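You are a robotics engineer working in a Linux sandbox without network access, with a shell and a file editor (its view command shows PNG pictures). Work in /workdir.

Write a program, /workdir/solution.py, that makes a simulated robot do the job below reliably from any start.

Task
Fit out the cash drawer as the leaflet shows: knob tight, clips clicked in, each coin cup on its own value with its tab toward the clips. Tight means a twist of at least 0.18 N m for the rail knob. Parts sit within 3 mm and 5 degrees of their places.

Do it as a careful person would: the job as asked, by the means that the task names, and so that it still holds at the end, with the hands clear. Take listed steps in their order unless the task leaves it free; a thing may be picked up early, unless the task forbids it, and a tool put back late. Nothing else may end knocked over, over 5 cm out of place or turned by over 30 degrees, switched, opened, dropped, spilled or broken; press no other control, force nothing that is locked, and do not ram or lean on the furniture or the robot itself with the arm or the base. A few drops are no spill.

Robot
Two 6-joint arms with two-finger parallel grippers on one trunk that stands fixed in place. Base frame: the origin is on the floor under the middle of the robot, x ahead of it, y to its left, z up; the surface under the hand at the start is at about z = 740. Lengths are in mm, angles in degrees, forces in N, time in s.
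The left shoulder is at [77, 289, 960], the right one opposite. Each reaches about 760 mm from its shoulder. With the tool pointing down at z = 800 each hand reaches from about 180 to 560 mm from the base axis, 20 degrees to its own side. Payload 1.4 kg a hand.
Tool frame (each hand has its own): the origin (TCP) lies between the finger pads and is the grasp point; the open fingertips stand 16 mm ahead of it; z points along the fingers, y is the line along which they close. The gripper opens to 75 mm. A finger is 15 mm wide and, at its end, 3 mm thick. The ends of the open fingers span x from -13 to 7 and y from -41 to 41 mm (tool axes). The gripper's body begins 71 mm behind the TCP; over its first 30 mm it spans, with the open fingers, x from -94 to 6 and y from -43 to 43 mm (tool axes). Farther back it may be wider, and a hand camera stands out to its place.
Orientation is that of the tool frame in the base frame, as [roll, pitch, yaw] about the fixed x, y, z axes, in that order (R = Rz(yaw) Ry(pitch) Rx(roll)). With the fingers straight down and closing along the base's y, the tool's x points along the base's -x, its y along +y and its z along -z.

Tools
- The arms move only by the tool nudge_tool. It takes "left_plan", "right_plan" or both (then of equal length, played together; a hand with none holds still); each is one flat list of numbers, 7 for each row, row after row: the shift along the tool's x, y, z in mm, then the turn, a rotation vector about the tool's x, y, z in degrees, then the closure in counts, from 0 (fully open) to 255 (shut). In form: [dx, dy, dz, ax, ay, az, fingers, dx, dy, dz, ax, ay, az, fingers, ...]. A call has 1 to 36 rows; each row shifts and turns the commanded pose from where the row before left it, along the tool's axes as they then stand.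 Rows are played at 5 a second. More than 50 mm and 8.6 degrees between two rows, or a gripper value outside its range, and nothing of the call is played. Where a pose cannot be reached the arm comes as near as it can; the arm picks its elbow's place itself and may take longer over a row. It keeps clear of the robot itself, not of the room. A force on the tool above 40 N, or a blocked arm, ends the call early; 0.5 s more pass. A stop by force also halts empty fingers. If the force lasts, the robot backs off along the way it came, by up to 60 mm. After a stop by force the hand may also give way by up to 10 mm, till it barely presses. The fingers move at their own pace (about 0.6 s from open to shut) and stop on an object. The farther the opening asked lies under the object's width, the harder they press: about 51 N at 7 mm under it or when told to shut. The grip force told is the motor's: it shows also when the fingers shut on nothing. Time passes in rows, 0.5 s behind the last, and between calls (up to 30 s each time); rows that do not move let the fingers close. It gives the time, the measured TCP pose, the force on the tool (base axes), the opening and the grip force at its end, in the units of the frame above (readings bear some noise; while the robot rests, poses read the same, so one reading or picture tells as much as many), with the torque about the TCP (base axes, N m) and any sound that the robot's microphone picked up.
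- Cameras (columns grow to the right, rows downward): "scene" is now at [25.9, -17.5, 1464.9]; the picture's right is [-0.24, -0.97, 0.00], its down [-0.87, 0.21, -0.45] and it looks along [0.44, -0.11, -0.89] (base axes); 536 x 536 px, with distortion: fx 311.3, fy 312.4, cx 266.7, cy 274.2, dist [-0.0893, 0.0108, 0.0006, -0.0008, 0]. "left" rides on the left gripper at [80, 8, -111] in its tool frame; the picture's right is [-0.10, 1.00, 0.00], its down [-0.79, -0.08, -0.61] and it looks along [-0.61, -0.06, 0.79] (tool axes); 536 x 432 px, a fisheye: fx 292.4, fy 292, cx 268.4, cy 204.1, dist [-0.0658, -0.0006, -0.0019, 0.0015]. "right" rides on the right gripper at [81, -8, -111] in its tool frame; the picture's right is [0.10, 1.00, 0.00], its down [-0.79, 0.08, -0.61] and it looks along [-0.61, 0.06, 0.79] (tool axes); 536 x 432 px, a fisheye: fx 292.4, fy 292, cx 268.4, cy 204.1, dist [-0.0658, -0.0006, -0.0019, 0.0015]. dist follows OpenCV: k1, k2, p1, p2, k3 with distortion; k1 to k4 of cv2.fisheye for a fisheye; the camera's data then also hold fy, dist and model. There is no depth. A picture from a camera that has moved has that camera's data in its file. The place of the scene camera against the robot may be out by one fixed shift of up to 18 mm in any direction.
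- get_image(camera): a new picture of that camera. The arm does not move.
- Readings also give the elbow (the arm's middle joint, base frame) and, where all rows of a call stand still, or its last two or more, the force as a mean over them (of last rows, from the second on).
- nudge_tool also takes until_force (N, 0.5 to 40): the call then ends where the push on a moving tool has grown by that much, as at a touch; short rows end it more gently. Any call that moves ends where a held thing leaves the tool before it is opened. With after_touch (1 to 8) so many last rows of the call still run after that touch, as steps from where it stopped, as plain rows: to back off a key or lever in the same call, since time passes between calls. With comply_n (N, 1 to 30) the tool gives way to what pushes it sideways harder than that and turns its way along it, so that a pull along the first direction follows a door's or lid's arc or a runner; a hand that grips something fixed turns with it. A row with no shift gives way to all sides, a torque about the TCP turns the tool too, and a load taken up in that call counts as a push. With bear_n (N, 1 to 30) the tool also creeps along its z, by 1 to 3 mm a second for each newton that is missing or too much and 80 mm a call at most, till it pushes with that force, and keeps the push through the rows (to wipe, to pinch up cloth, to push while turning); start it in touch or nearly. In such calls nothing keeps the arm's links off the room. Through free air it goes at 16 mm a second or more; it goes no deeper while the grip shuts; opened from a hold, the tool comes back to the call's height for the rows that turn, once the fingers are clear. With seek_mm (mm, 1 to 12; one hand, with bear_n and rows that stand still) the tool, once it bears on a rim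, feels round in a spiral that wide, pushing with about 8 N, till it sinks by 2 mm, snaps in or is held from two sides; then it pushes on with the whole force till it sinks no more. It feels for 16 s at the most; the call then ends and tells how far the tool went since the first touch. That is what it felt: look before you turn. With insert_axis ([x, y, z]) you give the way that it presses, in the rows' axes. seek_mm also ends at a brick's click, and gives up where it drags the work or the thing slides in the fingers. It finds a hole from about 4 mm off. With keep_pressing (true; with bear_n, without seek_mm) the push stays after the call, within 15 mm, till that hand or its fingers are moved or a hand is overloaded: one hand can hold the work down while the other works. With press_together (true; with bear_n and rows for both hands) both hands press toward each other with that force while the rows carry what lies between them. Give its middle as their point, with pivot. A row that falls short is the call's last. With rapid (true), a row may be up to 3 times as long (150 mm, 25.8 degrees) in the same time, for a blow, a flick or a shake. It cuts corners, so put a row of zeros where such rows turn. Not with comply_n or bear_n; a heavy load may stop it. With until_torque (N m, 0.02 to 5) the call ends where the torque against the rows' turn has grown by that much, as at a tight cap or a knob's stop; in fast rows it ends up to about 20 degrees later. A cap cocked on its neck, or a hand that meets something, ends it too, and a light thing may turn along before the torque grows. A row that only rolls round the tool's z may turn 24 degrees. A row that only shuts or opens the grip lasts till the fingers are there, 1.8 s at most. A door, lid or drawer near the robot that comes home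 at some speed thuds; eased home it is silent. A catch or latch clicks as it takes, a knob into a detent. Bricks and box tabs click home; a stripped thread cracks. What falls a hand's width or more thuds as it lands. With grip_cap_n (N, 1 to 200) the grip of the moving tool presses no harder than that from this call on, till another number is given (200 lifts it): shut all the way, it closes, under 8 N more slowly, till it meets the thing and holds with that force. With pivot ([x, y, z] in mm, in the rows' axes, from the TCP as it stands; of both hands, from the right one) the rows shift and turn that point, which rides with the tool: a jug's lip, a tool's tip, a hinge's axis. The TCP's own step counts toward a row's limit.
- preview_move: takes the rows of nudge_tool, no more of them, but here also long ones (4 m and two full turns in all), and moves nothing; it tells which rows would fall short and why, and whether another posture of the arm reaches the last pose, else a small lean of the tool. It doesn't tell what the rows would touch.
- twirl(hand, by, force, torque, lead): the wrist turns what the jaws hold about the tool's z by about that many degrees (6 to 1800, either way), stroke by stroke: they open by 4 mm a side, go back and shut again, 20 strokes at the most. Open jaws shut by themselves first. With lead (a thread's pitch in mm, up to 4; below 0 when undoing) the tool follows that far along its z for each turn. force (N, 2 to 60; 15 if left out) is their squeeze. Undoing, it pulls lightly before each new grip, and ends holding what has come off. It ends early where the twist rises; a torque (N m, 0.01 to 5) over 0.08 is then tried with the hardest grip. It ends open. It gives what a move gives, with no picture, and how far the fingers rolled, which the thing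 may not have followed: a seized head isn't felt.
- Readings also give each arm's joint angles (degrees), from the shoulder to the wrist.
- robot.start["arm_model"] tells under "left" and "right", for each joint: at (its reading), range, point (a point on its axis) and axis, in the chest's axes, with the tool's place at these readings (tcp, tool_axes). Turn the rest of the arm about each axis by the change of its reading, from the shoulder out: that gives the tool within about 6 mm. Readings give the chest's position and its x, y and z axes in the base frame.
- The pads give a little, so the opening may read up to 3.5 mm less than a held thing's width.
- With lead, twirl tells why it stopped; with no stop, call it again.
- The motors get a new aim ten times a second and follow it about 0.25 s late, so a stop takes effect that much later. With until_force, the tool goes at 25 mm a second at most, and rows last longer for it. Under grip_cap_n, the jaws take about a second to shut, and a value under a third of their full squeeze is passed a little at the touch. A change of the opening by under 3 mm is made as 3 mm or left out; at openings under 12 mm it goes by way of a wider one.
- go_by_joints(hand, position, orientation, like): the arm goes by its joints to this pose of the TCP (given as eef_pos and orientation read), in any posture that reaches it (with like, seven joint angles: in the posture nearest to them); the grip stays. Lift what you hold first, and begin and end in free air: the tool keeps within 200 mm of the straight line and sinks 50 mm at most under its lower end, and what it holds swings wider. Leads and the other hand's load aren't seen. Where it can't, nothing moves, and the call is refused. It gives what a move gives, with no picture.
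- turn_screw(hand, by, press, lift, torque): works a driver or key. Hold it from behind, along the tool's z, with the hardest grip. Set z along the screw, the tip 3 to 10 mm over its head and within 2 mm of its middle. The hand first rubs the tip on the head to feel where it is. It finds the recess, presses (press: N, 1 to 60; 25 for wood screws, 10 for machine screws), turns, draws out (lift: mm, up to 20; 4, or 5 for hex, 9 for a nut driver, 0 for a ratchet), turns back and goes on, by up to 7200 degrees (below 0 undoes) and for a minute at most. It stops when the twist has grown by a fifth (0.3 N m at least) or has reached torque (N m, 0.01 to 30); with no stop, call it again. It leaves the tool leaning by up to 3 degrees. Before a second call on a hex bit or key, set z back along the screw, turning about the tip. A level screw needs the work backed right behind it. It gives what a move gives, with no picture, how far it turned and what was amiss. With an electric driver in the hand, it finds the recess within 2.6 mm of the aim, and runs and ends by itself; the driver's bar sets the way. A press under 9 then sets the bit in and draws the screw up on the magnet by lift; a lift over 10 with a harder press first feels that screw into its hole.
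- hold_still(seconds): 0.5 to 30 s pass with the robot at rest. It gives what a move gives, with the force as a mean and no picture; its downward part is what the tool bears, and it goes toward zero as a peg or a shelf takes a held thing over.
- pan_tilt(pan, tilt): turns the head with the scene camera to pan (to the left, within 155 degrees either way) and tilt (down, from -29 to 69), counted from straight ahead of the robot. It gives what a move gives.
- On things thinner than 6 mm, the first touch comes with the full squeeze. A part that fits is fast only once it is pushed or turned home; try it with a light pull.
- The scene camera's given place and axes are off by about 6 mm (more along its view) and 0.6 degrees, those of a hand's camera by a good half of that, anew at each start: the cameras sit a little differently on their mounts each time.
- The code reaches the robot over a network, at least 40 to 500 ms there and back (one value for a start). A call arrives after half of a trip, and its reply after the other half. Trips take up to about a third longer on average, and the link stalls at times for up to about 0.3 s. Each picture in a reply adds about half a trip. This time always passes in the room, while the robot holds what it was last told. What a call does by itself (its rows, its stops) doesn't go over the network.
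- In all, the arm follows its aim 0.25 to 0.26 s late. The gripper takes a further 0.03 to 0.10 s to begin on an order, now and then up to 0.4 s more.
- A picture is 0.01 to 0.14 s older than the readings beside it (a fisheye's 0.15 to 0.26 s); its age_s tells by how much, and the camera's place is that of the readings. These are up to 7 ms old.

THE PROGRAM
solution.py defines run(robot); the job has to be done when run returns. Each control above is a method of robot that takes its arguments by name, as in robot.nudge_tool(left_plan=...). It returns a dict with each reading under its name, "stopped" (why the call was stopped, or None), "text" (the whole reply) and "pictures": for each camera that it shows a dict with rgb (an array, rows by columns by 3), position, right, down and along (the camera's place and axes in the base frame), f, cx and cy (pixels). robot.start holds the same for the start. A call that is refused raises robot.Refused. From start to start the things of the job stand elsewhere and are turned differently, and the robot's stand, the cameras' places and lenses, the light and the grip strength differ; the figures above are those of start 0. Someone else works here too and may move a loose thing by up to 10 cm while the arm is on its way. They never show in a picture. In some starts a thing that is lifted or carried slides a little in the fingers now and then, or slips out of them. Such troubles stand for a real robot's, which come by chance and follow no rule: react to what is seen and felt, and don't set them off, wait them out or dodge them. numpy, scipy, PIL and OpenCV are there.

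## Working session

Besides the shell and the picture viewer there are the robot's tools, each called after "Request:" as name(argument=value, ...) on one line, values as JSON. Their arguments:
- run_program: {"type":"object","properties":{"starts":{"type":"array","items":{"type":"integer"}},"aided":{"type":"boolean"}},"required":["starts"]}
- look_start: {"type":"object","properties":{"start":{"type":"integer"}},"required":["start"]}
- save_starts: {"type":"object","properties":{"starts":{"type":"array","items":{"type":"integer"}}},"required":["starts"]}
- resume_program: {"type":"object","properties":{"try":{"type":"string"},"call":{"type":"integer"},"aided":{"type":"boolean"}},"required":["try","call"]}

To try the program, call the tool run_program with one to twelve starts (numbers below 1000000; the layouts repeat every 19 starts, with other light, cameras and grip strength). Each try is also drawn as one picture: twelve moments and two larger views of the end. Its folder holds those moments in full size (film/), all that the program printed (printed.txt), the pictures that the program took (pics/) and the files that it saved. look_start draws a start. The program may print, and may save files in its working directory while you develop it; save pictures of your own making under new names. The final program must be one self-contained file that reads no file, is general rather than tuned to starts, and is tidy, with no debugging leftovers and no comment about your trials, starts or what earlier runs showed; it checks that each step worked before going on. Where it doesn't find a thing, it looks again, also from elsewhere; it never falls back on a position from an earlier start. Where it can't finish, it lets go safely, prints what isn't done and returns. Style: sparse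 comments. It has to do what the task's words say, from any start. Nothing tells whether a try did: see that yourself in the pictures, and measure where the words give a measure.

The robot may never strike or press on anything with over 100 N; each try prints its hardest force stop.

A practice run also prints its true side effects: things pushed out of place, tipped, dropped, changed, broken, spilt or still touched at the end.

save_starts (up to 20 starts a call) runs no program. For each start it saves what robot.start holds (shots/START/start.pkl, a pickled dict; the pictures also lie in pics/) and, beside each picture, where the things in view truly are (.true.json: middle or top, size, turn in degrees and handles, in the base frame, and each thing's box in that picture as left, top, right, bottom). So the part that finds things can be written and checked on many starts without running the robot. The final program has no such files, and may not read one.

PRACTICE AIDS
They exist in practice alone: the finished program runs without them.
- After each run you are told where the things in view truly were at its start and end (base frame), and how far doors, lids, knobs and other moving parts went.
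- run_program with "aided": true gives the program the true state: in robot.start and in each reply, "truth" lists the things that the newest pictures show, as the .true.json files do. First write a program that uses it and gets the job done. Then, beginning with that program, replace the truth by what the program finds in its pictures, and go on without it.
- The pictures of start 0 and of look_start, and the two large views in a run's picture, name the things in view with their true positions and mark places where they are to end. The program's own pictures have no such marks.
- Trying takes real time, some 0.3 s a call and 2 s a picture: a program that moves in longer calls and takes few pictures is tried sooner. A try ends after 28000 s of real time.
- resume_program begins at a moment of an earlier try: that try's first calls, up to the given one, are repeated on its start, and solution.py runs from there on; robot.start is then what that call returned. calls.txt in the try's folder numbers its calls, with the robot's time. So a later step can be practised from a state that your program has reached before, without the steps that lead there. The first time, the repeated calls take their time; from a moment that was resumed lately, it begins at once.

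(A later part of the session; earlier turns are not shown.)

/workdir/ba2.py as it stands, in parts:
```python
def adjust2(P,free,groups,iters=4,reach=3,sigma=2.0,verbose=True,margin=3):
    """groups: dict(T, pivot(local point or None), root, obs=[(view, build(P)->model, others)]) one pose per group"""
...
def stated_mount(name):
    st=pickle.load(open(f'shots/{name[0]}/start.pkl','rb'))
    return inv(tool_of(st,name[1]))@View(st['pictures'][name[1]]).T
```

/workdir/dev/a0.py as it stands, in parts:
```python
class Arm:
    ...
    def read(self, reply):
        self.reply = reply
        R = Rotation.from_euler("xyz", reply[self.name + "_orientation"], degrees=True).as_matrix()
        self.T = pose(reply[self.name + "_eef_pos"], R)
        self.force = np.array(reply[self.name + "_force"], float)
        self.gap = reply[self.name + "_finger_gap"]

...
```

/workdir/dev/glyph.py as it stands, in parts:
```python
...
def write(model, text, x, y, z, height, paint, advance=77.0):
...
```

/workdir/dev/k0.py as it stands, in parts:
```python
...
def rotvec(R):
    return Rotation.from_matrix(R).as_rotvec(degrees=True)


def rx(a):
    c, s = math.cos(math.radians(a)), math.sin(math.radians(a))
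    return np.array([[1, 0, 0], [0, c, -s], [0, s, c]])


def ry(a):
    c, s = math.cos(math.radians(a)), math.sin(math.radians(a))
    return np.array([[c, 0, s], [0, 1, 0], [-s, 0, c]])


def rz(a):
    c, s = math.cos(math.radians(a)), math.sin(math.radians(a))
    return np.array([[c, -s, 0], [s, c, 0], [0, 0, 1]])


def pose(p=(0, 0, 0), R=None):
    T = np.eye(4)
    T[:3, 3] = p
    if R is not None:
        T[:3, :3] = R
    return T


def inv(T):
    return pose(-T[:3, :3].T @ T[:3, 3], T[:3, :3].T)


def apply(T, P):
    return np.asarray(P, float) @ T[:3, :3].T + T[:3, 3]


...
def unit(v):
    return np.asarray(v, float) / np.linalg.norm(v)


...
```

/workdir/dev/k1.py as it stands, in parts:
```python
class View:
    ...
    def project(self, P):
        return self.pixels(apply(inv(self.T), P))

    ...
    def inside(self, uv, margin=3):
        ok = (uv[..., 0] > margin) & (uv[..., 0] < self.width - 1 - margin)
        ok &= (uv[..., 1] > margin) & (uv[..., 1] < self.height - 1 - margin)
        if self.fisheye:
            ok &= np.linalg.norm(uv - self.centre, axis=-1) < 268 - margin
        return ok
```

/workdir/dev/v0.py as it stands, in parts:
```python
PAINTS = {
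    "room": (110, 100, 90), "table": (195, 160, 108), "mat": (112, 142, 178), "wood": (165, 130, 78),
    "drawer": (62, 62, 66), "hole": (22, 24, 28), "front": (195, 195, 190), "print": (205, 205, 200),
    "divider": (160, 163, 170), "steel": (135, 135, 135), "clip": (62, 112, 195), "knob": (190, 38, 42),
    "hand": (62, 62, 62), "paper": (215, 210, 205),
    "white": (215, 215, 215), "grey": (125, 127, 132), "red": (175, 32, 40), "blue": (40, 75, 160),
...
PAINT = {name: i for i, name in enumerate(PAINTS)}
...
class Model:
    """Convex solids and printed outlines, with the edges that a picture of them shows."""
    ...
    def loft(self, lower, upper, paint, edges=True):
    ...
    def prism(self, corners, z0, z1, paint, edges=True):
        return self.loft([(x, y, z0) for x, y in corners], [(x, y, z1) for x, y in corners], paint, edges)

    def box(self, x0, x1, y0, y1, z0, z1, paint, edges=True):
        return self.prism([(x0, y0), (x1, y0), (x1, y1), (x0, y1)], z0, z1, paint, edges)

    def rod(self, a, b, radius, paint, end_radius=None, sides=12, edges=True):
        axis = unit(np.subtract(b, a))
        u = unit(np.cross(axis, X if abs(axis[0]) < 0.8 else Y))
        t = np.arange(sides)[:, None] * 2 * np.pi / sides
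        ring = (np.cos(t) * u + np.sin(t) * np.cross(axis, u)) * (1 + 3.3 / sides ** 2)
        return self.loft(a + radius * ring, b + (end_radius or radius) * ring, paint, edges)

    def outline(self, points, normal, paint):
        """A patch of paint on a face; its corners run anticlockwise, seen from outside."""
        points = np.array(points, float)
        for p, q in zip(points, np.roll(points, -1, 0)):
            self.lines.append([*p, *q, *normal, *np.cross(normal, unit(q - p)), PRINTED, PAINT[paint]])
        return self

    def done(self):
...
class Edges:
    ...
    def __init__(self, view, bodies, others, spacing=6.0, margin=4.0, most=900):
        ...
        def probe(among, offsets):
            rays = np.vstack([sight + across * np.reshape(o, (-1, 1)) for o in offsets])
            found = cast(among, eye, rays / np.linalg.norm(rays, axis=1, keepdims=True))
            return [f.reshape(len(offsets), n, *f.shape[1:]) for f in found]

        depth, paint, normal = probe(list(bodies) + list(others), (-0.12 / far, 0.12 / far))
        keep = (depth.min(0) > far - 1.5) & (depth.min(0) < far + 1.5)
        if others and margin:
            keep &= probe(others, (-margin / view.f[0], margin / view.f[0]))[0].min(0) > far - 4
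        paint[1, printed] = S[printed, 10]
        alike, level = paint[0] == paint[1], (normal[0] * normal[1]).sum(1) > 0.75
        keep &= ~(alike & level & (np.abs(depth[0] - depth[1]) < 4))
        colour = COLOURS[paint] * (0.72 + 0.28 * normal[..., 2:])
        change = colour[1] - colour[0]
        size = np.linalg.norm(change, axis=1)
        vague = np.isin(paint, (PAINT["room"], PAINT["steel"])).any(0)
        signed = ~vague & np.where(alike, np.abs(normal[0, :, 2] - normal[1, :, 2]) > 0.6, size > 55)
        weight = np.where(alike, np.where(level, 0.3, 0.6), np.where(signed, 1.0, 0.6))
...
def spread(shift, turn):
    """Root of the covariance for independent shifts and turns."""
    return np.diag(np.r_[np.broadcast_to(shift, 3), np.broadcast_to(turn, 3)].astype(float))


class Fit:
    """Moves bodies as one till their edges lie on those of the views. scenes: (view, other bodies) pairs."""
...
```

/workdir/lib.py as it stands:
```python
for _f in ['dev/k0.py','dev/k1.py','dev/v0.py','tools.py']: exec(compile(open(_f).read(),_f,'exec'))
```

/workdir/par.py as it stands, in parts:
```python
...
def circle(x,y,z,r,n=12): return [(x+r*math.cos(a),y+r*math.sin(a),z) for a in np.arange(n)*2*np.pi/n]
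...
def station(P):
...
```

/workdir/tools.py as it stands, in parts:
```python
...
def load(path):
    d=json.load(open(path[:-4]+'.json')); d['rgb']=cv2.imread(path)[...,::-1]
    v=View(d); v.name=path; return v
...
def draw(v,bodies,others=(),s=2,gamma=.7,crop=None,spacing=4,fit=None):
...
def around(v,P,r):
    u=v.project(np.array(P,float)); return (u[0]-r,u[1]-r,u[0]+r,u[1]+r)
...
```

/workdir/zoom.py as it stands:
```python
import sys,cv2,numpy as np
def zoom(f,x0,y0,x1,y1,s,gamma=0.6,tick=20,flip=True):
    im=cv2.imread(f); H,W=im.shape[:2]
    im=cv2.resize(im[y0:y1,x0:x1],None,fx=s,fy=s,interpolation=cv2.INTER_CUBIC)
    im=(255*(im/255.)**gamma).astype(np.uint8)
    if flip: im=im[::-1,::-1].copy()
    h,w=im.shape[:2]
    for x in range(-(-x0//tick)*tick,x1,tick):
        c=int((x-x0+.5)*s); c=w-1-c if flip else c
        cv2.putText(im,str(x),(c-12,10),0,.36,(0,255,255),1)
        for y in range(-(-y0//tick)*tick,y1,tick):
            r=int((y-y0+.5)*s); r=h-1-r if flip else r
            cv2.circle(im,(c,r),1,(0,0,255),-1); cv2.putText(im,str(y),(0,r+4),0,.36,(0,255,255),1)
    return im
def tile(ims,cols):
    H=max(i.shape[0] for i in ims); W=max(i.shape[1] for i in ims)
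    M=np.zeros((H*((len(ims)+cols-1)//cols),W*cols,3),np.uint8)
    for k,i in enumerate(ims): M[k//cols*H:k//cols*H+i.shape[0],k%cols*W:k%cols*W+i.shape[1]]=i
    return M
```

View /workdir/v/a.png

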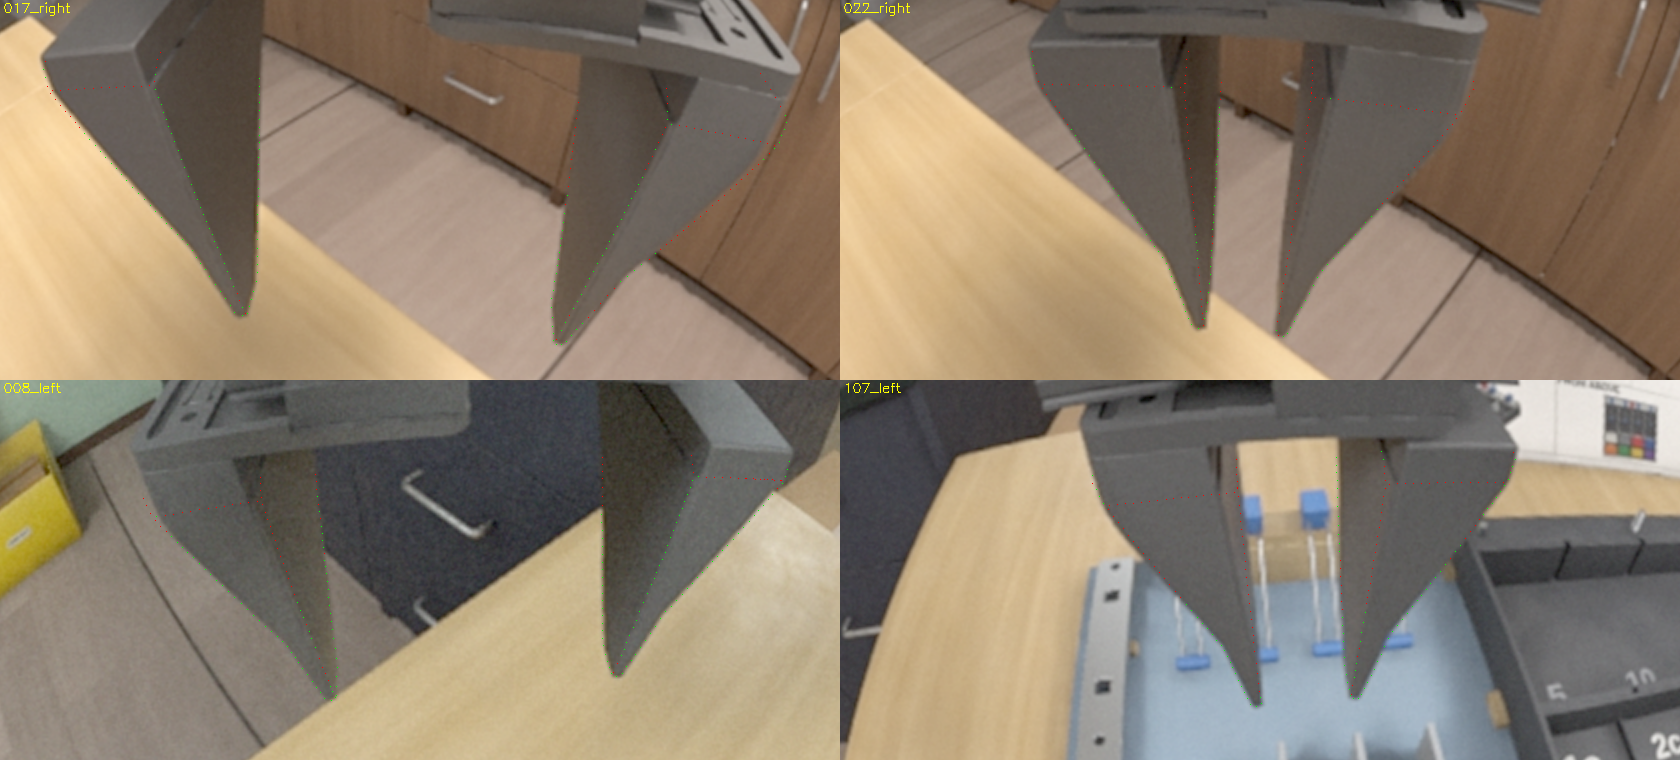

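```bash
cd /workdir && cat > t.py <<'E'
exec(open('lib.py').read()); exec(open('par.py').read()); exec(open('ba2.py').read())
PH=dict(g=0.7,b0=4.5,b3=9.0)
for F in 'AB': PH.update({F+k:v for k,v in dict(z0=16,a0=-7.8,t0=3.4, z1=-13,a1=-28.6,t1=7.5, z2=-50,a2=-52,t2=20.5, z3=-62,a3=-58,t3=23).items()})
def fingers(gap,side):
    def build(P):
        m=Model()
        for s,F in ((side,'A'),(-side,'B')):
            def sec(z,x0,t):
                x1=P['b0']+(P['b3']-P['b0'])*(16-z)/78
                return [(x0,s*(gap/2+P['g']),z),(x1,s*(gap/2+P['g']),z),(x1,s*(gap/2+t),z),(x0,s*(gap/2+t),z)]
            S=[sec(P[F+'z%d'%i],P[F+'a%d'%i],P[F+'t%d'%i]) for i in range(4)]
            for a,b in zip(S,S[1:]): m.loft(a,b,'hand')
        return m.done()
    return build
sets={(10,'left'):('runs/006_start10/pics/%03d_left.png',[(8,75),(10,45.9),(13,16),(37,75),(57,75)]),(10,'right'):('runs/006_start10/pics/%03d_right.png',[(17,75),(20,45.9),(22,16),(28,75)]),
(6,'left'):('runs/006_start6/pics/%03d_left.png',[(8,75),(10,45.9),(12,16),(45,75)]),(6,'right'):('runs/006_start6/pics/%03d_right.png',[(17,75),(19,45.9),(21,16),(28,75),(36,75)]),
(12,'left'):('runs/004_start12/pics/%03d_left.png',[(102,57.0),(104,40),(107,22.1),(109,9.9),(57,75),(14,75),(42,75)]),(12,'right'):('runs/004_start12/pics/%03d_right.png',[(116,75),(123,75),(128,75)])}
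B={}; groups=[]
body=Model().box(-94,12,-70,70,-170,-60,'hand').done()
T0=pickle.load(open('PH.pkl','rb'))[1]
for (key,(f,L)),T in zip(sets.items(),T0):
    M=stated_mount(key); obs=[]; side=1 if key[1]=='left' else -1
    for i,gap in L:
        v=load(f%i); v.T=M; B.setdefault((gap,side),fingers(gap,side)); obs.append((v,B[gap,side],[(body,np.eye(4))]))
    root=np.zeros((6,6)); root[:3,:3]=M[:3,:3]@np.diag([3,3,7.]); root[3:,3:]=np.eye(3)*.35
    x=np.r_[apply(T,M[:3,3])-M[:3,3],rotvec(T[:3,:3])]
    groups.append(dict(T=T,pivot=M[:3,3],root=root,obs=obs,anchor=True,z=np.linalg.solve(root,x),M=M))
free='g b0 b3 Az0 Bz0'.split()[:3]+[F+k for F in 'AB' for k in 'a0 t0 z1 a1 t1 z2 a2 t2 t3'.split()]
for r in (6,4,3,2.5): PH=adjust2(PH,free,groups,3,r,verbose=r<3)
for G in groups: x=G['root']@G['z']; print(x[:3]@G['M'][:3,:3],x[3:])
pickle.dump((PH,[G['T'] for G in groups]),open('PH2.pkl','wb'))
ims=[]
for gi,oi in ((1,3),(3,3),(0,3),(4,2)):
    G=groups[gi]; v,b,o=G['obs'][oi]; ims.append(draw(v,[(b(PH),G['T'])],o,2,.6,(40 if gi%2 else 80,140,460 if gi%2 else 500,330),spacing=2))
cv2.imwrite('v/a.png',tile(ims,2))
E
python t.py
```

```text
support [0.68 0.5  0.61 0.51 0.48 0.56] g=0.96(0.03) b0=5.05(0.69) b3=11.55(0.67) Aa0=-6.63(0.78) At0=3.72(0.10) Az1=-14.53(0.40) Aa1=-29.04(0.80) At1=7.42(0.11) Az2=-52.98(0.56) Aa2=-46.13(1.46) At2=20.00(0.18) At3=20.99(0.15) Ba0=-6.46(0.73) Bt0=4.08(0.12) Bz1=-13.60(0.46) Ba1=-27.93(0.78) Bt1=7.39(0.13) Bz2=-52.11(1.64) Ba2=-48.64(1.32) Bt2=19.77(0.53) Bt3=22.55(0.16)
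[-0.89  1.58 -1.36] [ 0.1  -0.08 -0.49]
[-5.37 -1.31 -4.46] [-0.05  0.2   0.29]
[-3.26  0.75 11.47] [ 0.44 -0.39  0.13]
[-2.36 -0.94 -7.65] [-0.34  0.19  0.28]
[ 1.04 -1.85  6.59] [0.33 0.07 0.31]
[-0.77 -1.26  3.15] [-0.21 -0.04 -0.17]
```

View /workdir/v/a.png

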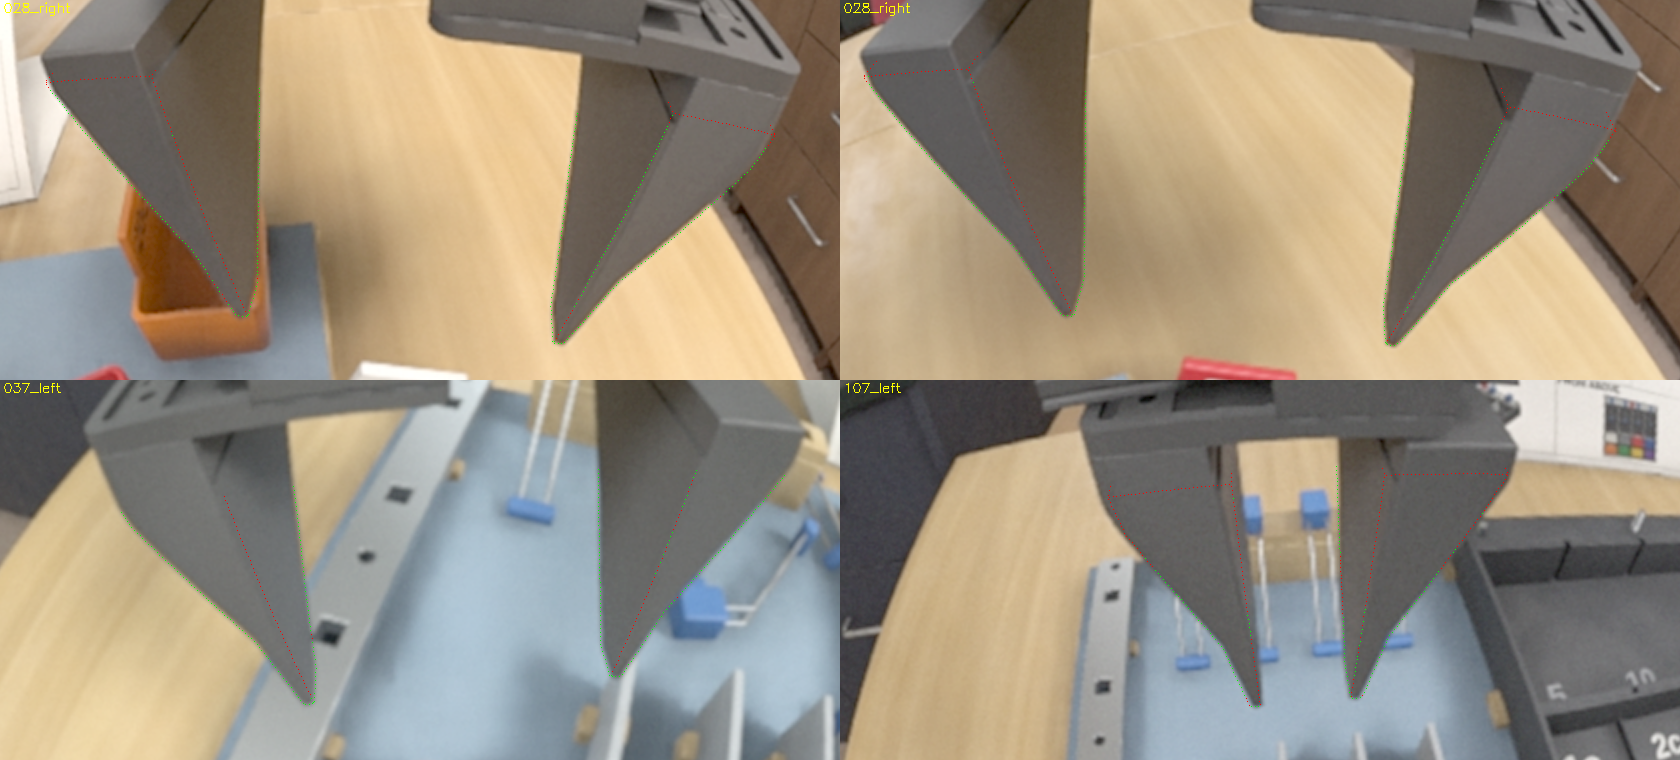

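```bash
cd /workdir && cat > t.py <<'E'
exec(open('lib.py').read())
from zoom import zoom
ims=[]
def Zm(f,cx,cy,r,s):
    x,y=535-cx,431-cy
    x0,y0=max(0,x-r),max(0,y-r)
    ims.append(zoom(f,x0,y0,min(536,x0+2*r),min(432,y0+2*r),s,0.9,1000))
P='runs/006_start10/pics/'
Zm(P+'028_right.png',266,335,70,3)
Zm(P+'031_right.png',275,330,70,3)
Zm(P+'026_right.png',275,350,70,3)
Zm(P+'028_right.png',112,335,70,3)
P='runs/006_start6/pics/'
Zm(P+'034_right.png',275,330,70,3)
Zm(P+'036_right.png',275,330,70,3)
Zm(P+'039_right.png',275,330,70,3)
Zm(P+'042_left.png',260,320,35,6)
Zm('runs/004_start12/pics/037_left.png',432,381,35,6)
Zm('runs/004_start12/pics/042_left.png',226,258,35,6)
Zm('runs/006_start10/pics/057_left.png',88,232,35,6)
Zm('runs/004_start12/pics/037_left.png',300,320,52,4)
cv2.imwrite('v/a.png',tile(ims,4))
E
python t.py
```

```text
(no output)
```

View /workdir/v/a.png

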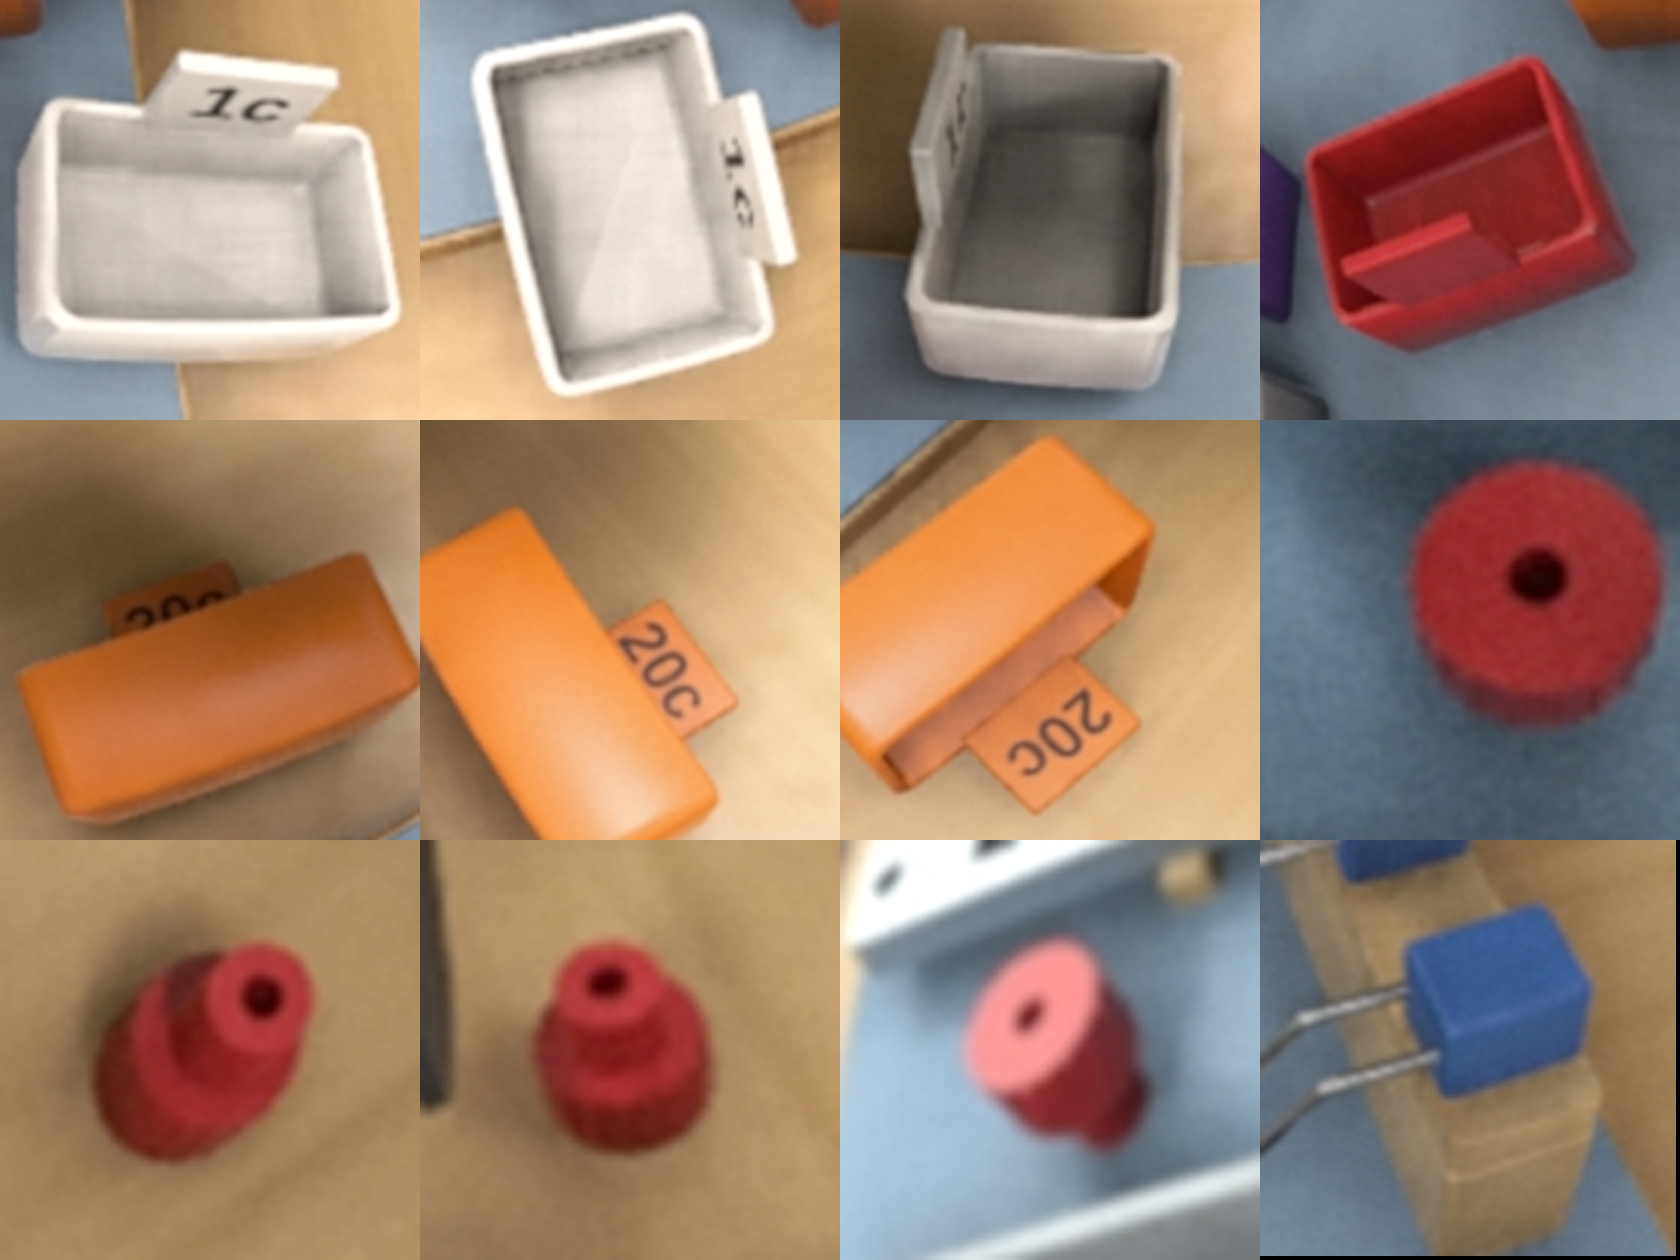

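```bash
cd /workdir && cat > par2.py <<'E'
def hand2(gap):
    m=Model()
    for s in (1,-1):
        S=[[(x0,s*(gap/2+.9),z),(x1,s*(gap/2+.9),z),(x1,s*(gap/2+t),z),(x0,s*(gap/2+t),z)] for z,x0,x1,t in ((16,-6.5,5.05,3.9),(-14,-28.5,7.55,7.4),(-52.5,-47.5,10.75,19.9),(-62,-58,11.55,22))]
        for a,b in zip(S,S[1:]): m.loft(a,b,'hand')
    m.box(-94,14,-gap/2-26,gap/2+26,-80,-58,'hand',False); m.box(-94,8,-52,52,-105,-70,'hand',False); m.box(-80,-10,-32,32,-190,-100,'hand',False)
    return m.done()
PC=dict(cx=23.5,cy=35.5,cH=32,cw=2.5,cf=2,cr=4,tw=15,tH=52,tt=3,tout=0,taper=0)
def cup(P,paint='white'):
    g=type('g',(),P); m=Model()
    def ring(hx,hy,r):
        return [(sx*(hx-r)+r*math.cos(a),sy*(hy-r)+r*math.sin(a)) for k,(sx,sy) in enumerate(((1,1),(-1,1),(-1,-1),(1,-1))) for a in np.radians(90*k+np.array([0,45,90]))]
    o,i=ring(g.cx,g.cy,g.cr),ring(g.cx-g.cw,g.cy-g.cw,g.cr*.45)
    ob,ib=ring(g.cx-g.taper,g.cy-g.taper,g.cr),ring(g.cx-g.cw-g.taper,g.cy-g.cw-g.taper,g.cr*.45)
    m.prism(ib,0,g.cf,paint)
    for k in range(12):
        j=(k+1)%12
        m.loft([(*p,0) for p in (ob[k],ob[j],ib[j],ib[k])],[(*p,g.cH) for p in (o[k],o[j],i[j],i[k])],paint)
    m.box(g.cx+g.tout-g.tt,g.cx+g.tout,-g.tw,g.tw,g.cH,g.tH,paint)
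    return m.done()
PK=dict(kr=13,kh=7.5,k1=12,k2=26,kb=3)
def knob(P):
    g=type('g',(),P); m=Model()
    m.rod((0,0,0),(0,0,g.k1),g.kh,'knob',sides=16); m.rod((0,0,g.k1),(0,0,g.k2),g.kr,'knob',sides=20)
    m.outline(circle(0,0,g.k2,g.kb),Z,'hole'); m.outline(circle(0,0,0,g.kb)[::-1],-Z,'hole')
    return m.done()
PL=dict(hx=10,hy=8,hz=18,pw=4.7,pl=9,wy=5.5,wr=1.1,w0=6,bx=-24,bz=6,rx=-79.5,rz=-42,rr=4.5,rl=11)
def clip(P):
    g=type('g',(),P); m=Model()
    m.box(-g.hx,g.hx,-g.hy,g.hy,0,g.hz,'clip'); m.box(-g.pw,g.pw,-g.pw,g.pw,-g.pl,0,'clip')
    for s in (1,-1):
        m.rod((-g.hx,s*g.wy,g.w0),(g.bx,s*g.wy,g.bz),g.wr,'steel',sides=8); m.rod((g.bx,s*g.wy,g.bz),(g.rx,s*g.wy,g.rz),g.wr,'steel',sides=8)
    m.rod((g.rx,-g.rl,g.rz),(g.rx,g.rl,g.rz),g.rr,'clip')
    return m.done()
E
cat > t.py <<'E'
exec(open('lib.py').read()); exec(open('par.py').read()); exec(open('ba2.py').read()); exec(open('par2.py').read())
P=pickle.load(open('P4.pkl','rb')); S=station(P); H=hand2(75)
HT=pickle.load(open('PH2.pkl','rb'))[1]
keys=[(10,'left'),(10,'right'),(6,'left'),(6,'right'),(12,'left'),(12,'right')]
mount={k:inv(T)@stated_mount(k) for k,T in zip(keys,HT)}
D={}
for V in pickle.load(open('views4.pkl','rb')):
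    v=load(V['name']); D[V['name']]=dict(T=inv(V['T'])@v.T,mount=mount[12,V['side']])
for st,o in ((10,(425,60,754)),(6,(325,-40,754))):
    for f in sorted(glob.glob(f'runs/006_start{st}/pics/0[2-5]*t.png')):
        if int(f.split('/')[-1][:3])<25: continue
        v=load(f); side=f[:-4].split('_')[-1]; M=mount[st,side]
        fit=Fit([(v,[(H,v.T@inv(M))])],[(S,pose(o))],v.T[:3,3],spread(9,2.6),starts=5)
        print(f,round(fit.support,2),fit.seen,fit.root@fit.z)
        D[f]=dict(T=inv(fit.T)@v.T,mount=M)
pickle.dump(D,open('D.pkl','wb'))
E
python t.py
```

```text
runs/006_start10/pics/026_right.png 0.57 83 [-2.49  4.63 -2.13  1.35  1.39  2.56]
runs/006_start10/pics/028_right.png 0.51 112 [-7.93 -9.26  5.92  0.86  1.    2.67]
runs/006_start10/pics/031_right.png 0.54 207 [11.57 -8.49  5.03  0.29  1.8   2.6 ]
runs/006_start10/pics/034_left.png 0.68 530 [-8.73  0.38  5.86  2.21 -5.52 -1.65]
runs/006_start10/pics/037_left.png 0.6 702 [-12.32   6.26  -5.14   3.35  -4.65  -1.41]
runs/006_start10/pics/039_left.png 0.65 401 [-16.77   7.51  -0.27   4.02  -3.98  -1.37]
runs/006_start10/pics/043_left.png 0.57 583 [-10.21  -7.85   9.89  -0.28  -6.42  -1.13]
runs/006_start10/pics/045_left.png 0.69 408 [-6.64 -3.45  1.19  0.72 -6.38 -0.77]
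runs/006_start10/pics/048_left.png 0.42 463 [-10.21  -0.13   3.6    0.92  -5.55  -0.99]
runs/006_start10/pics/052_left.png 0.56 653 [-10.01  -6.26   7.85   0.21  -6.21  -1.51]
runs/006_start10/pics/054_left.png 0.66 554 [-8.29 -0.29 -4.51  1.11 -5.77 -1.34]
runs/006_start10/pics/057_left.png 0.58 565 [-14.02   1.22   0.82   1.77  -5.57  -1.35]
runs/006_start6/pics/025_right.png 0.6 69 [-1.24  2.65 -0.74  0.8   0.22 -0.97]
runs/006_start6/pics/028_right.png 0.51 87 [-2.56  7.26 -1.35 -1.65  0.92  0.08]
runs/006_start6/pics/030_right.png 0.58 396 [ 3.41 -1.2  12.94 -1.87  2.09  0.53]
runs/006_start6/pics/034_right.png 0.62 81 [-2.66  6.45  3.12  0.5   1.28 -0.61]
runs/006_start6/pics/036_right.png 0.59 101 [-1.31 10.16  0.61 -1.16  1.29  0.04]
runs/006_start6/pics/039_right.png 0.5 425 [ 0.   -2.07 13.38 -1.43  2.6   0.28]
runs/006_start6/pics/042_left.png 0.56 558 [ 3.97 -9.48 -6.85 -0.7   0.24 -4.01]
runs/006_start6/pics/045_left.png 0.6 760 [ 5.51 -0.04 -5.55 -0.33 -0.01 -2.9 ]
runs/006_start6/pics/047_left.png 0.61 413 [-2.91  4.93 -6.33  0.04 -0.29 -2.52]
```

```bash
cd /workdir && cat > t.py <<'E'
exec(open('lib.py').read()); exec(open('par.py').read()); exec(open('ba2.py').read()); exec(open('par2.py').read())
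P=pickle.load(open('P4.pkl','rb')); P['bH']=44; S=station(P); H=hand2(75); D=pickle.load(open('D.pkl','rb'))
def V(run,i,side):
    f=f'runs/{run}/pics/{i:03d}_{side}.png'; v=load(f); v.T=D[f]['T']; return v,[(H,v.T@inv(D[f]['mount'])),(S,np.eye(4))]
groups=[]; ims=[]
# standing clips
vs=[V('004_start12',i,'left') for i in (19,29,32,34,37,40,42)]
m=clip(PL)
for y in (212,256,300,344):
    f=Fit(vs,[(m,pose((134.5,y,45)))],(134.5,y,45),spread(1.5,1.5))
    print(y,f.support,f.T[:3,3],rotvec(f.T[:3,:3]))
    groups.append(dict(T=f.T,root=spread(2,2),obs=[(v,clip,o) for v,o in vs]))
vs=[V('006_start10',i,'left') for i in (43,45,48,52,54,57)]
best=None
for yaw in range(0,360,20):
  for s in (90,-90):
    R=rz(yaw)@rx(s); T=pose(np.array([54,234,10])-R@(-37,0,-14),R)
    f=Fit(vs[3:],[(m,T)],(54,234,10),spread((2,2,1),(2,2,8)),starts=1)
    if best is None or f.support>best.support: best=f
print(best.support,best.T)
groups.append(dict(T=best.T,root=spread(2,2),obs=[(v,clip,o) for v,o in vs]))
for r in (5,4,3): PL=adjust2(PL,list(PL),groups,3,r,verbose=r<4)
for G in groups: print(G['T'][:3,3],rotvec(G['T'][:3,:3]))
for gi,oi in ((0,4),(1,3),(4,3),(4,5)):
    G=groups[gi]; v,b,o=G['obs'][oi]; ims.append(draw(v,[(b(PL),G['T'])],o,2.5,.8,around(v,apply(G['T'],(-37,0,-14)),85),spacing=2))
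cv2.imwrite('v/a.png',tile(ims,4)); pickle.dump((PL,[G['T'] for G in groups]),open('PL.pkl','wb'))
E
python t.py
```

```text
212 0.4722950539168674 [135.27 212.08  47.83] [ 0.53 -0.42  0.21]
256 0.45637527329429056 [135.47 256.23  47.55] [ 1.35 -0.15  0.66]
300 0.40979577493366176 [135.42 300.14  47.46] [ 0.58  0.23 -0.04]
344 0.49975901875623874 [134.76 344.08  48.23] [-0.8   0.86 -0.44]
0.4224022881795075 [[ -0.27   0.02  -0.96  30.37]
 [  0.96  -0.03  -0.27 264.69]
 [ -0.04  -1.    -0.01   7.88]
 [  0.     0.     0.     1.  ]]
support [0.69 0.68 0.62 0.65 0.66] hx=10.57(0.04) hy=8.44(0.03) hz=16.77(0.10) pw=4.85(0.14) pl=8.44(0.19) wy=6.01(0.02) wr=0.92(0.02) w0=9.71(0.15) bx=-26.14(0.09) bz=9.75(0.15) rx=-78.29(0.21) rz=-40.59(0.34) rr=4.95(0.04) rl=10.35(0.07)
[135.48 212.03  48.28] [ 0.45 -2.23  0.29]
[135.52 256.05  48.26] [ 0.08 -2.14  0.13]
[135.28 300.08  48.31] [-1.02 -2.03 -0.58]
[134.83 344.    49.22] [-0.25 -2.21 -0.32]
[ 30.72 264.75   9.54] [-62.37 -81.37  81.39]
```

View /workdir/v/a.png

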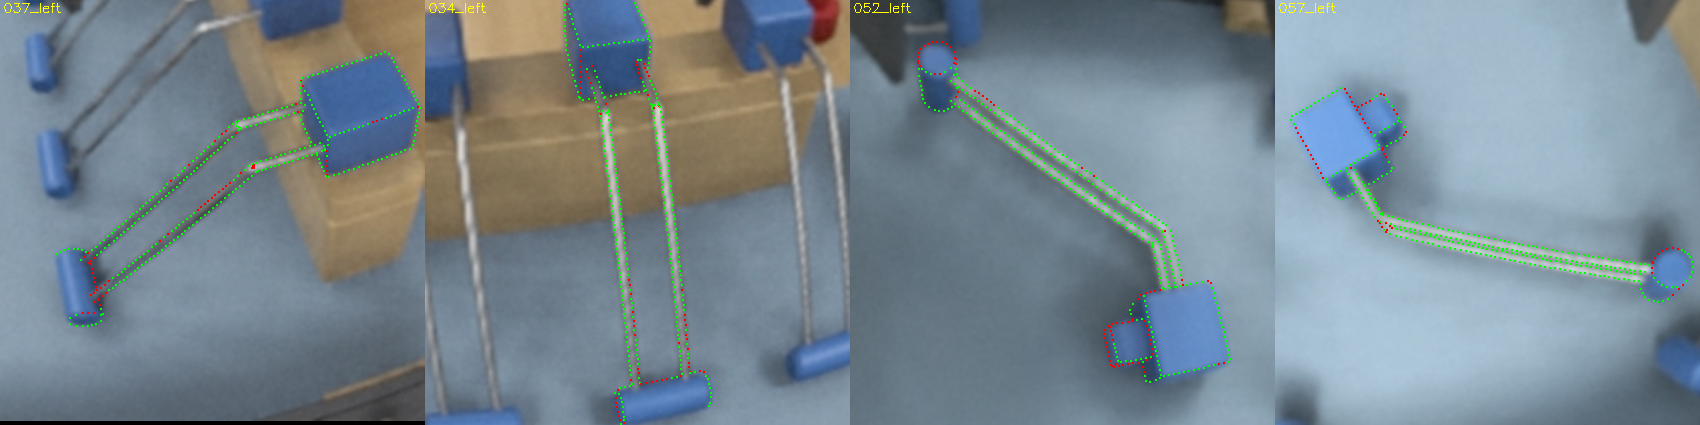

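```bash
cd /workdir && cat > t.py <<'E'
exec(open('lib.py').read()); exec(open('par.py').read()); exec(open('ba2.py').read()); exec(open('par2.py').read())
P=pickle.load(open('P4.pkl','rb')); P['bH']=47; S=station(P); H=hand2(75); D=pickle.load(open('D.pkl','rb'))
def V(run,i,side):
    f=f'runs/{run}/pics/{i:03d}_{side}.png'; v=load(f); v.T=D[f]['T']; return v,[(H,v.T@inv(D[f]['mount'])),(S,np.eye(4))]
groups=[]; ims=[]; m=knob(PK)
for vs,T in (([V('004_start12',i,'left') for i in (32,37,40,42,44,47,49)],pose((218,145,12),rx(180))),([V('006_start10',i,'left') for i in (34,37,39,57)],pose((-90,345,0))),([V('006_start6',i,'left') for i in (42,45,47)],pose((-90,345,0)))):
    f=Fit(vs,[(m,T)],T[:3,3],spread(1.5,.01)); print(f.support,f.T[:3,3])
    groups.append(dict(T=f.T,root=spread((2,2,.1),.01),obs=[(v,knob,o) for v,o in vs]))
for r in (5,4,3): PK=adjust2(PK,list(PK),groups,3,r,verbose=r<4)
for G in groups: print(G['T'][:3,3])
for gi,oi in ((0,1),(0,3),(1,3),(2,0)):
    G=groups[gi]; v,b,o=G['obs'][oi]; ims.append(draw(v,[(b(PK),G['T'])],o,5,.8,around(v,apply(G['T'],(0,0,13)),35),spacing=2))
# cups
groups=[]; B={}
def builder(p):
    if p not in B: B[p]=lambda P:cup(P,p)
    return B[p]
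def add(vs,c,yaw,paint,R=None,sp=spread((2,2,1),(1,1,2))):
    R=rz(yaw+90) if R is None else R
    T=pose(np.array(c)-R@(0,0,26),R); f=Fit(vs,[(builder(paint)(PC),T)],c,sp); print(paint,round(f.support,2),f.seen,apply(f.T,(0,0,26)),rotvec(f.T[:3,:3]))
    groups.append(dict(T=f.T,root=spread(2,2),obs=[(v,builder(paint),o) for v,o in vs]))
vs=[V('006_start10',i,'right') for i in (26,28,31)]
add(vs,(36,-441,24),-95,'white',rz(-5)@rx(21),spread(2,3)); add(vs[1:],(48,-334,26),111,'red')
vs=[V('006_start6',i,'right') for i in (34,36,39)]
add(vs,(-26,-483,9.5),0,'orange',rz(264)@ry(90),spread(2,3)); 
if groups[-1]['T'] is not None: add(vs,(-26,-483,9.5),0,'orange',rz(84)@ry(90),spread(2,3))
vs=[V('004_start12',i,'right') for i in (116,118,121,123,126,128,130,133,135,138,140,142)]
for c,yaw in (((-86,-224,26),-44),((139,-334,26),58),((-120,-330,26),24),((24,-384,26),51),((128,-202,26),24),((40,-235,26),-90)):
    cols=[]
    for v,o in vs:
        u=v.project(np.array(c,float)-(0,0,15))
        if v.inside(u) and u[1]<170: cols.append(v.rgb[int(u[1]),int(u[0])])
    col=np.median(cols,0); names=list(PAINTS)[-8:]
    paint=names[np.argmax([unit(col)@unit(PAINTS[n]) for n in names])]
    add(vs,c,yaw,paint)
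pickle.dump([G['T'] for G in groups],open('cupT.pkl','wb'))
for G in groups: adjust2(PC,[],[G],1,3,verbose=False)
groups=[G for G in groups if G['support']>.38]; print(len(groups))
for r in (5,4,3): PC=adjust2(PC,list(PC),groups,3,r,verbose=r<4)
for G in groups: print(G['T'][:3,3],rotvec(G['T'][:3,:3]))
for gi,oi in ((0,1),(0,0),(1,0),(2,2)):
    G=groups[gi]; v,b,o=G['obs'][oi]; ims.append(draw(v,[(b(PC),G['T'])],o,2.5,.8,around(v,apply(G['T'],(0,0,26)),75),spacing=2))
cv2.imwrite('v/a.png',tile(ims,4)); pickle.dump((PK,PC),open('PKC.pkl','wb'))
E
python t.py
```

```text
0.7554591862360941 [217.93 145.58  11.27]
0.8519032501804708 [-89.71 345.22  -0.4 ]
0.8788427731258039 [-89.98 345.22  -0.07]
support [0.77 0.85 0.88] kr=13.01(0.04) kh=7.82(0.10) k1=12.30(0.18) k2=25.66(0.16) kb=2.99(0.07)
[218.05 145.57  11.25]
[-89.7  345.21  -0.22]
[-89.98 345.23   0.08]
white 0.33 596 [  36.98 -440.56   23.18] [19.67 -1.05 -4.68]
red 0.4 248 [  50.02 -333.03   23.41] [  -1.13   -0.91 -159.8 ]
orange 0.24 415 [ -25.82 -481.1    11.13] [ 72.64  66.81 -74.55]
orange 0.13 388 [ -22.16 -479.32    4.95] [-71.28  68.56  58.46]
grey 0.54 989 [ -85.74 -223.96   24.17] [ 0.88 -1.24 45.75]
red 0.62 356 [ 139.59 -334.16   22.84] [  0.44  -0.22 148.13]
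blue 0.59 502 [-119.91 -330.21   23.66] [  1.62  -1.76 113.89]
orange 0.56 482 [  24.34 -384.27   23.17] [  1.87  -1.05 140.59]
white 0.37 816 [ 127.91 -202.49   25.13] [ -0.77  -0.54 114.32]
purple 0.47 1140 [  40.45 -235.07   23.28] [ 0.76 -0.43 -0.21]
6
support [0.56 0.65 0.72 0.7  0.74 0.61] cx=23.16(0.03) cy=35.20(0.03) cH=35.08(0.66) cw=2.46(0.03) cf=8.93(0.70) cr=3.33(0.14) tw=15.77(0.05) tH=56.95(0.66) tt=3.52(0.06) tout=0.10(0.07) taper=0.98(0.07)
[  49.09 -333.33   -4.99] [  -2.45    0.32 -158.92]
[ -85.57 -224.02   -5.52] [ 0.1  -0.43 45.9 ]
[ 139.1  -333.87   -5.81] [ -0.17  -0.29 148.38]
[-119.57 -329.79   -5.38] [  0.16  -0.78 113.65]
[  24.08 -384.02   -5.76] [  0.32  -0.03 140.75]
[  40.29 -235.     -5.8 ] [ 0.15 -0.29  0.14]
```

View /workdir/v/a.png

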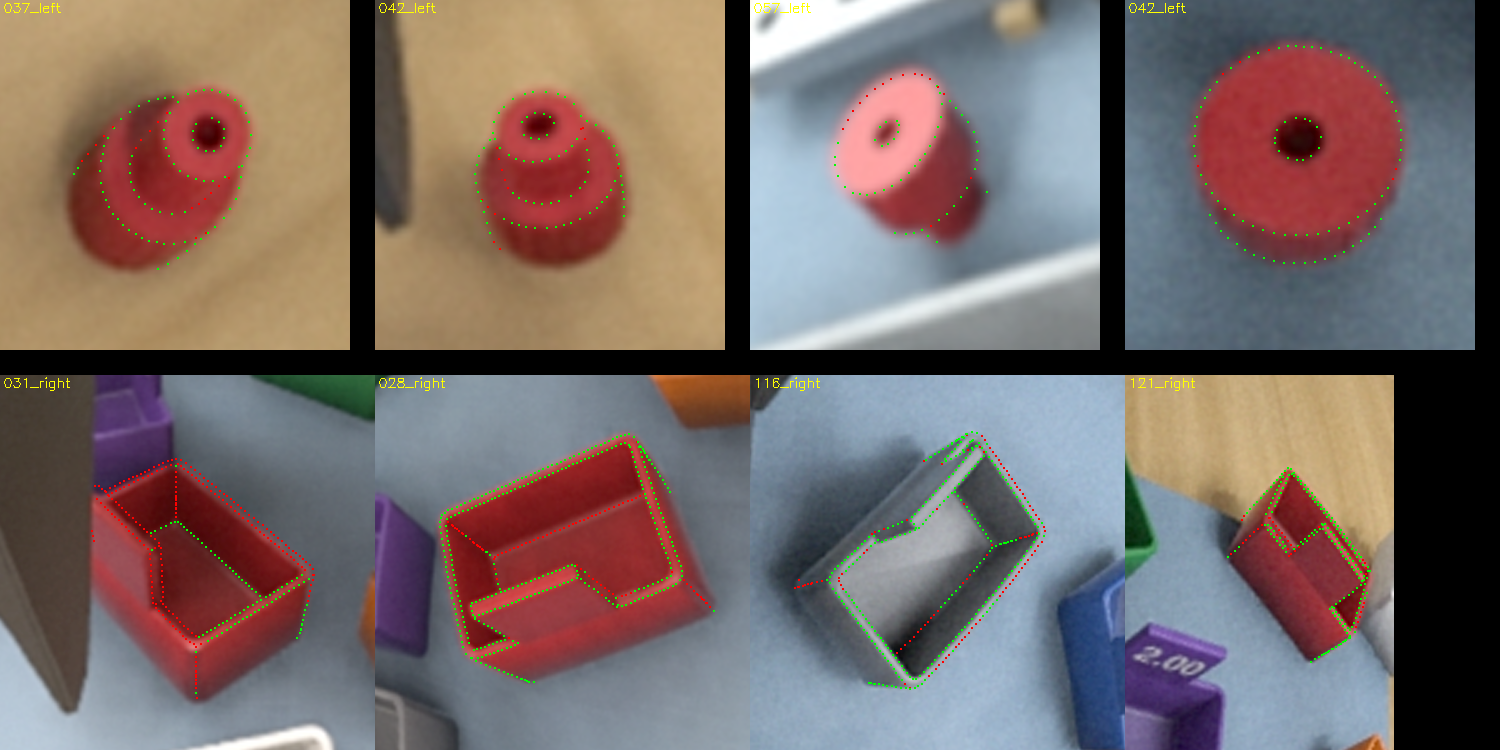

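```bash
cd /workdir && python - <<'E'
s=open('dev/v0.py').read()
s=s.replace("""            keep &= probe(others, (-margin / view.f[0], margin / view.f[0]))[0].min(0) > far - 4
""","""            beside, its_paint, _ = probe(others, (-margin / view.f[0], margin / view.f[0]))
            keep &= (beside > far - np.where(its_paint == PAINT["hand"], 3, 15)).all(0)
""")
open('dev/v0.py','w').write(s)
t=open('t.py').read()
t=t[:t.index("groups=[]; ims=[]; m=knob")]+"groups=[]; ims=[]\nPC.update(cx=23.2,cy=35.2,cH=29.6,cf=3.2,cr=3.4,tw=15.8,tH=51.5,tt=3.5,taper=.3)\n"+t[t.index("# cups"):]
t=t.replace("if groups[-1]['T'] is not None: add(vs,(-26,-483,9.5),0,'orange',rz(84)@ry(90),spread(2,3))\n","")
t=t.replace("root=spread(2,2),obs=[(v,builder","root=spread((2,2,2 if R[2,2]<.99 else .03),2),obs=[(v,builder").replace("sp=spread((2,2,1),(1,1,2))","sp=spread((2,2,.03),(1,1,2))").replace(">.38",">.25").replace("PKC.pkl","PC.pkl").replace("((0,1),(0,0),(1,0),(2,2))","((0,1),(0,0),(1,0),(2,2),(3,0),(3,1),(-1,4),(-2,1))")
open('t.py','w').write(t)
E
python t.py
```

```text
white 0.42 601 [  36.68 -440.67   26.09] [20.81 -0.46 -4.35]
red 0.54 297 [  50.28 -332.88   26.  ] [  -1.82    0.68 -159.02]
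orange 0.33 390 [ -23.61 -482.92    6.24] [ 70.74  67.41 -76.43]
grey 0.61 1097 [ -85.83 -224.11   26.01] [ 0.31 -0.18 46.03]
red 0.7 376 [ 139.06 -334.     25.99] [ -0.68   0.33 148.04]
blue 0.63 629 [-119.86 -330.26   26.01] [  0.01  -0.59 113.79]
orange 0.68 534 [  24.26 -384.16   25.99] [  0.     0.43 140.84]
white 0.43 882 [ 128.08 -201.82   26.  ] [ -0.05  -0.42 114.07]
purple 0.59 1323 [  40.18 -235.06   25.98] [-0.02 -0.6  -0.01]
9
support [0.42 0.55 0.33 0.62 0.73 0.67 0.73 0.45 0.61] cx=23.04(0.02) cy=35.22(0.03) cH=29.44(0.04) cw=2.49(0.03) cf=4.05(0.13) cr=2.97(0.10) tw=15.80(0.05) tH=51.42(0.06) tt=3.55(0.05) tout=0.10(0.06) taper=0.98(0.03)
[  36.58 -431.36    3.67] [20.93  0.4  -4.42]
[  49.34 -332.96    0.04] [  -2.43    0.5  -158.86]
[ -21.24 -457.16    5.84] [ 70.68  67.31 -76.17]
[ -85.77 -224.27    0.11] [-0.16 -0.01 45.99]
[ 139.11 -333.99   -0.03] [ -0.54  -0.2  148.14]
[-119.43 -330.31    0.1 ] [ -0.62  -0.45 113.87]
[  24.09 -384.19    0.01] [  0.08   0.29 140.52]
[ 128.1  -202.13    0.06] [ -0.39   0.25 114.11]
[  40.04 -235.11   -0.07] [-0.04 -0.01  0.09]Traceback (most recent call last):
  File "/workdir/t.py", line 35, in <module>
    G=groups[gi]; v,b,o=G['obs'][oi]; ims.append(draw(v,[(b(PC),G['T'])],o,2.5,.8,around(v,apply(G['T'],(0,0,26)),75),spacing=2))
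                                                 ~~~~^^^^^^^^^^^^^^^^^^^^^^^^^^^^^^^^^^^^^^^^^^^^^^^^^^^^^^^^^^^^^^^^^^^^^^^^^^^
  File "tools.py", line 32, in draw
    im=im.copy(); cv2.putText(im,getattr(v,'name','').split('/')[-1][:-4],(3,12),0,.45,(0,255,255),1)
                  ~~~~~~~~~~~^^^^^^^^^^^^^^^^^^^^^^^^^^^^^^^^^^^^^^^^^^^^^^^^^^^^^^^^^^^^^^^^^^^^^^^^
cv2.error: OpenCV(4.12.0) :-1: error: (-5:Bad argument) in function 'putText'
> Overload resolution failed:
>  - Layout of the output array img is incompatible with cv::Mat
>  - Expected Ptr<cv::UMat> for argument 'img'
```

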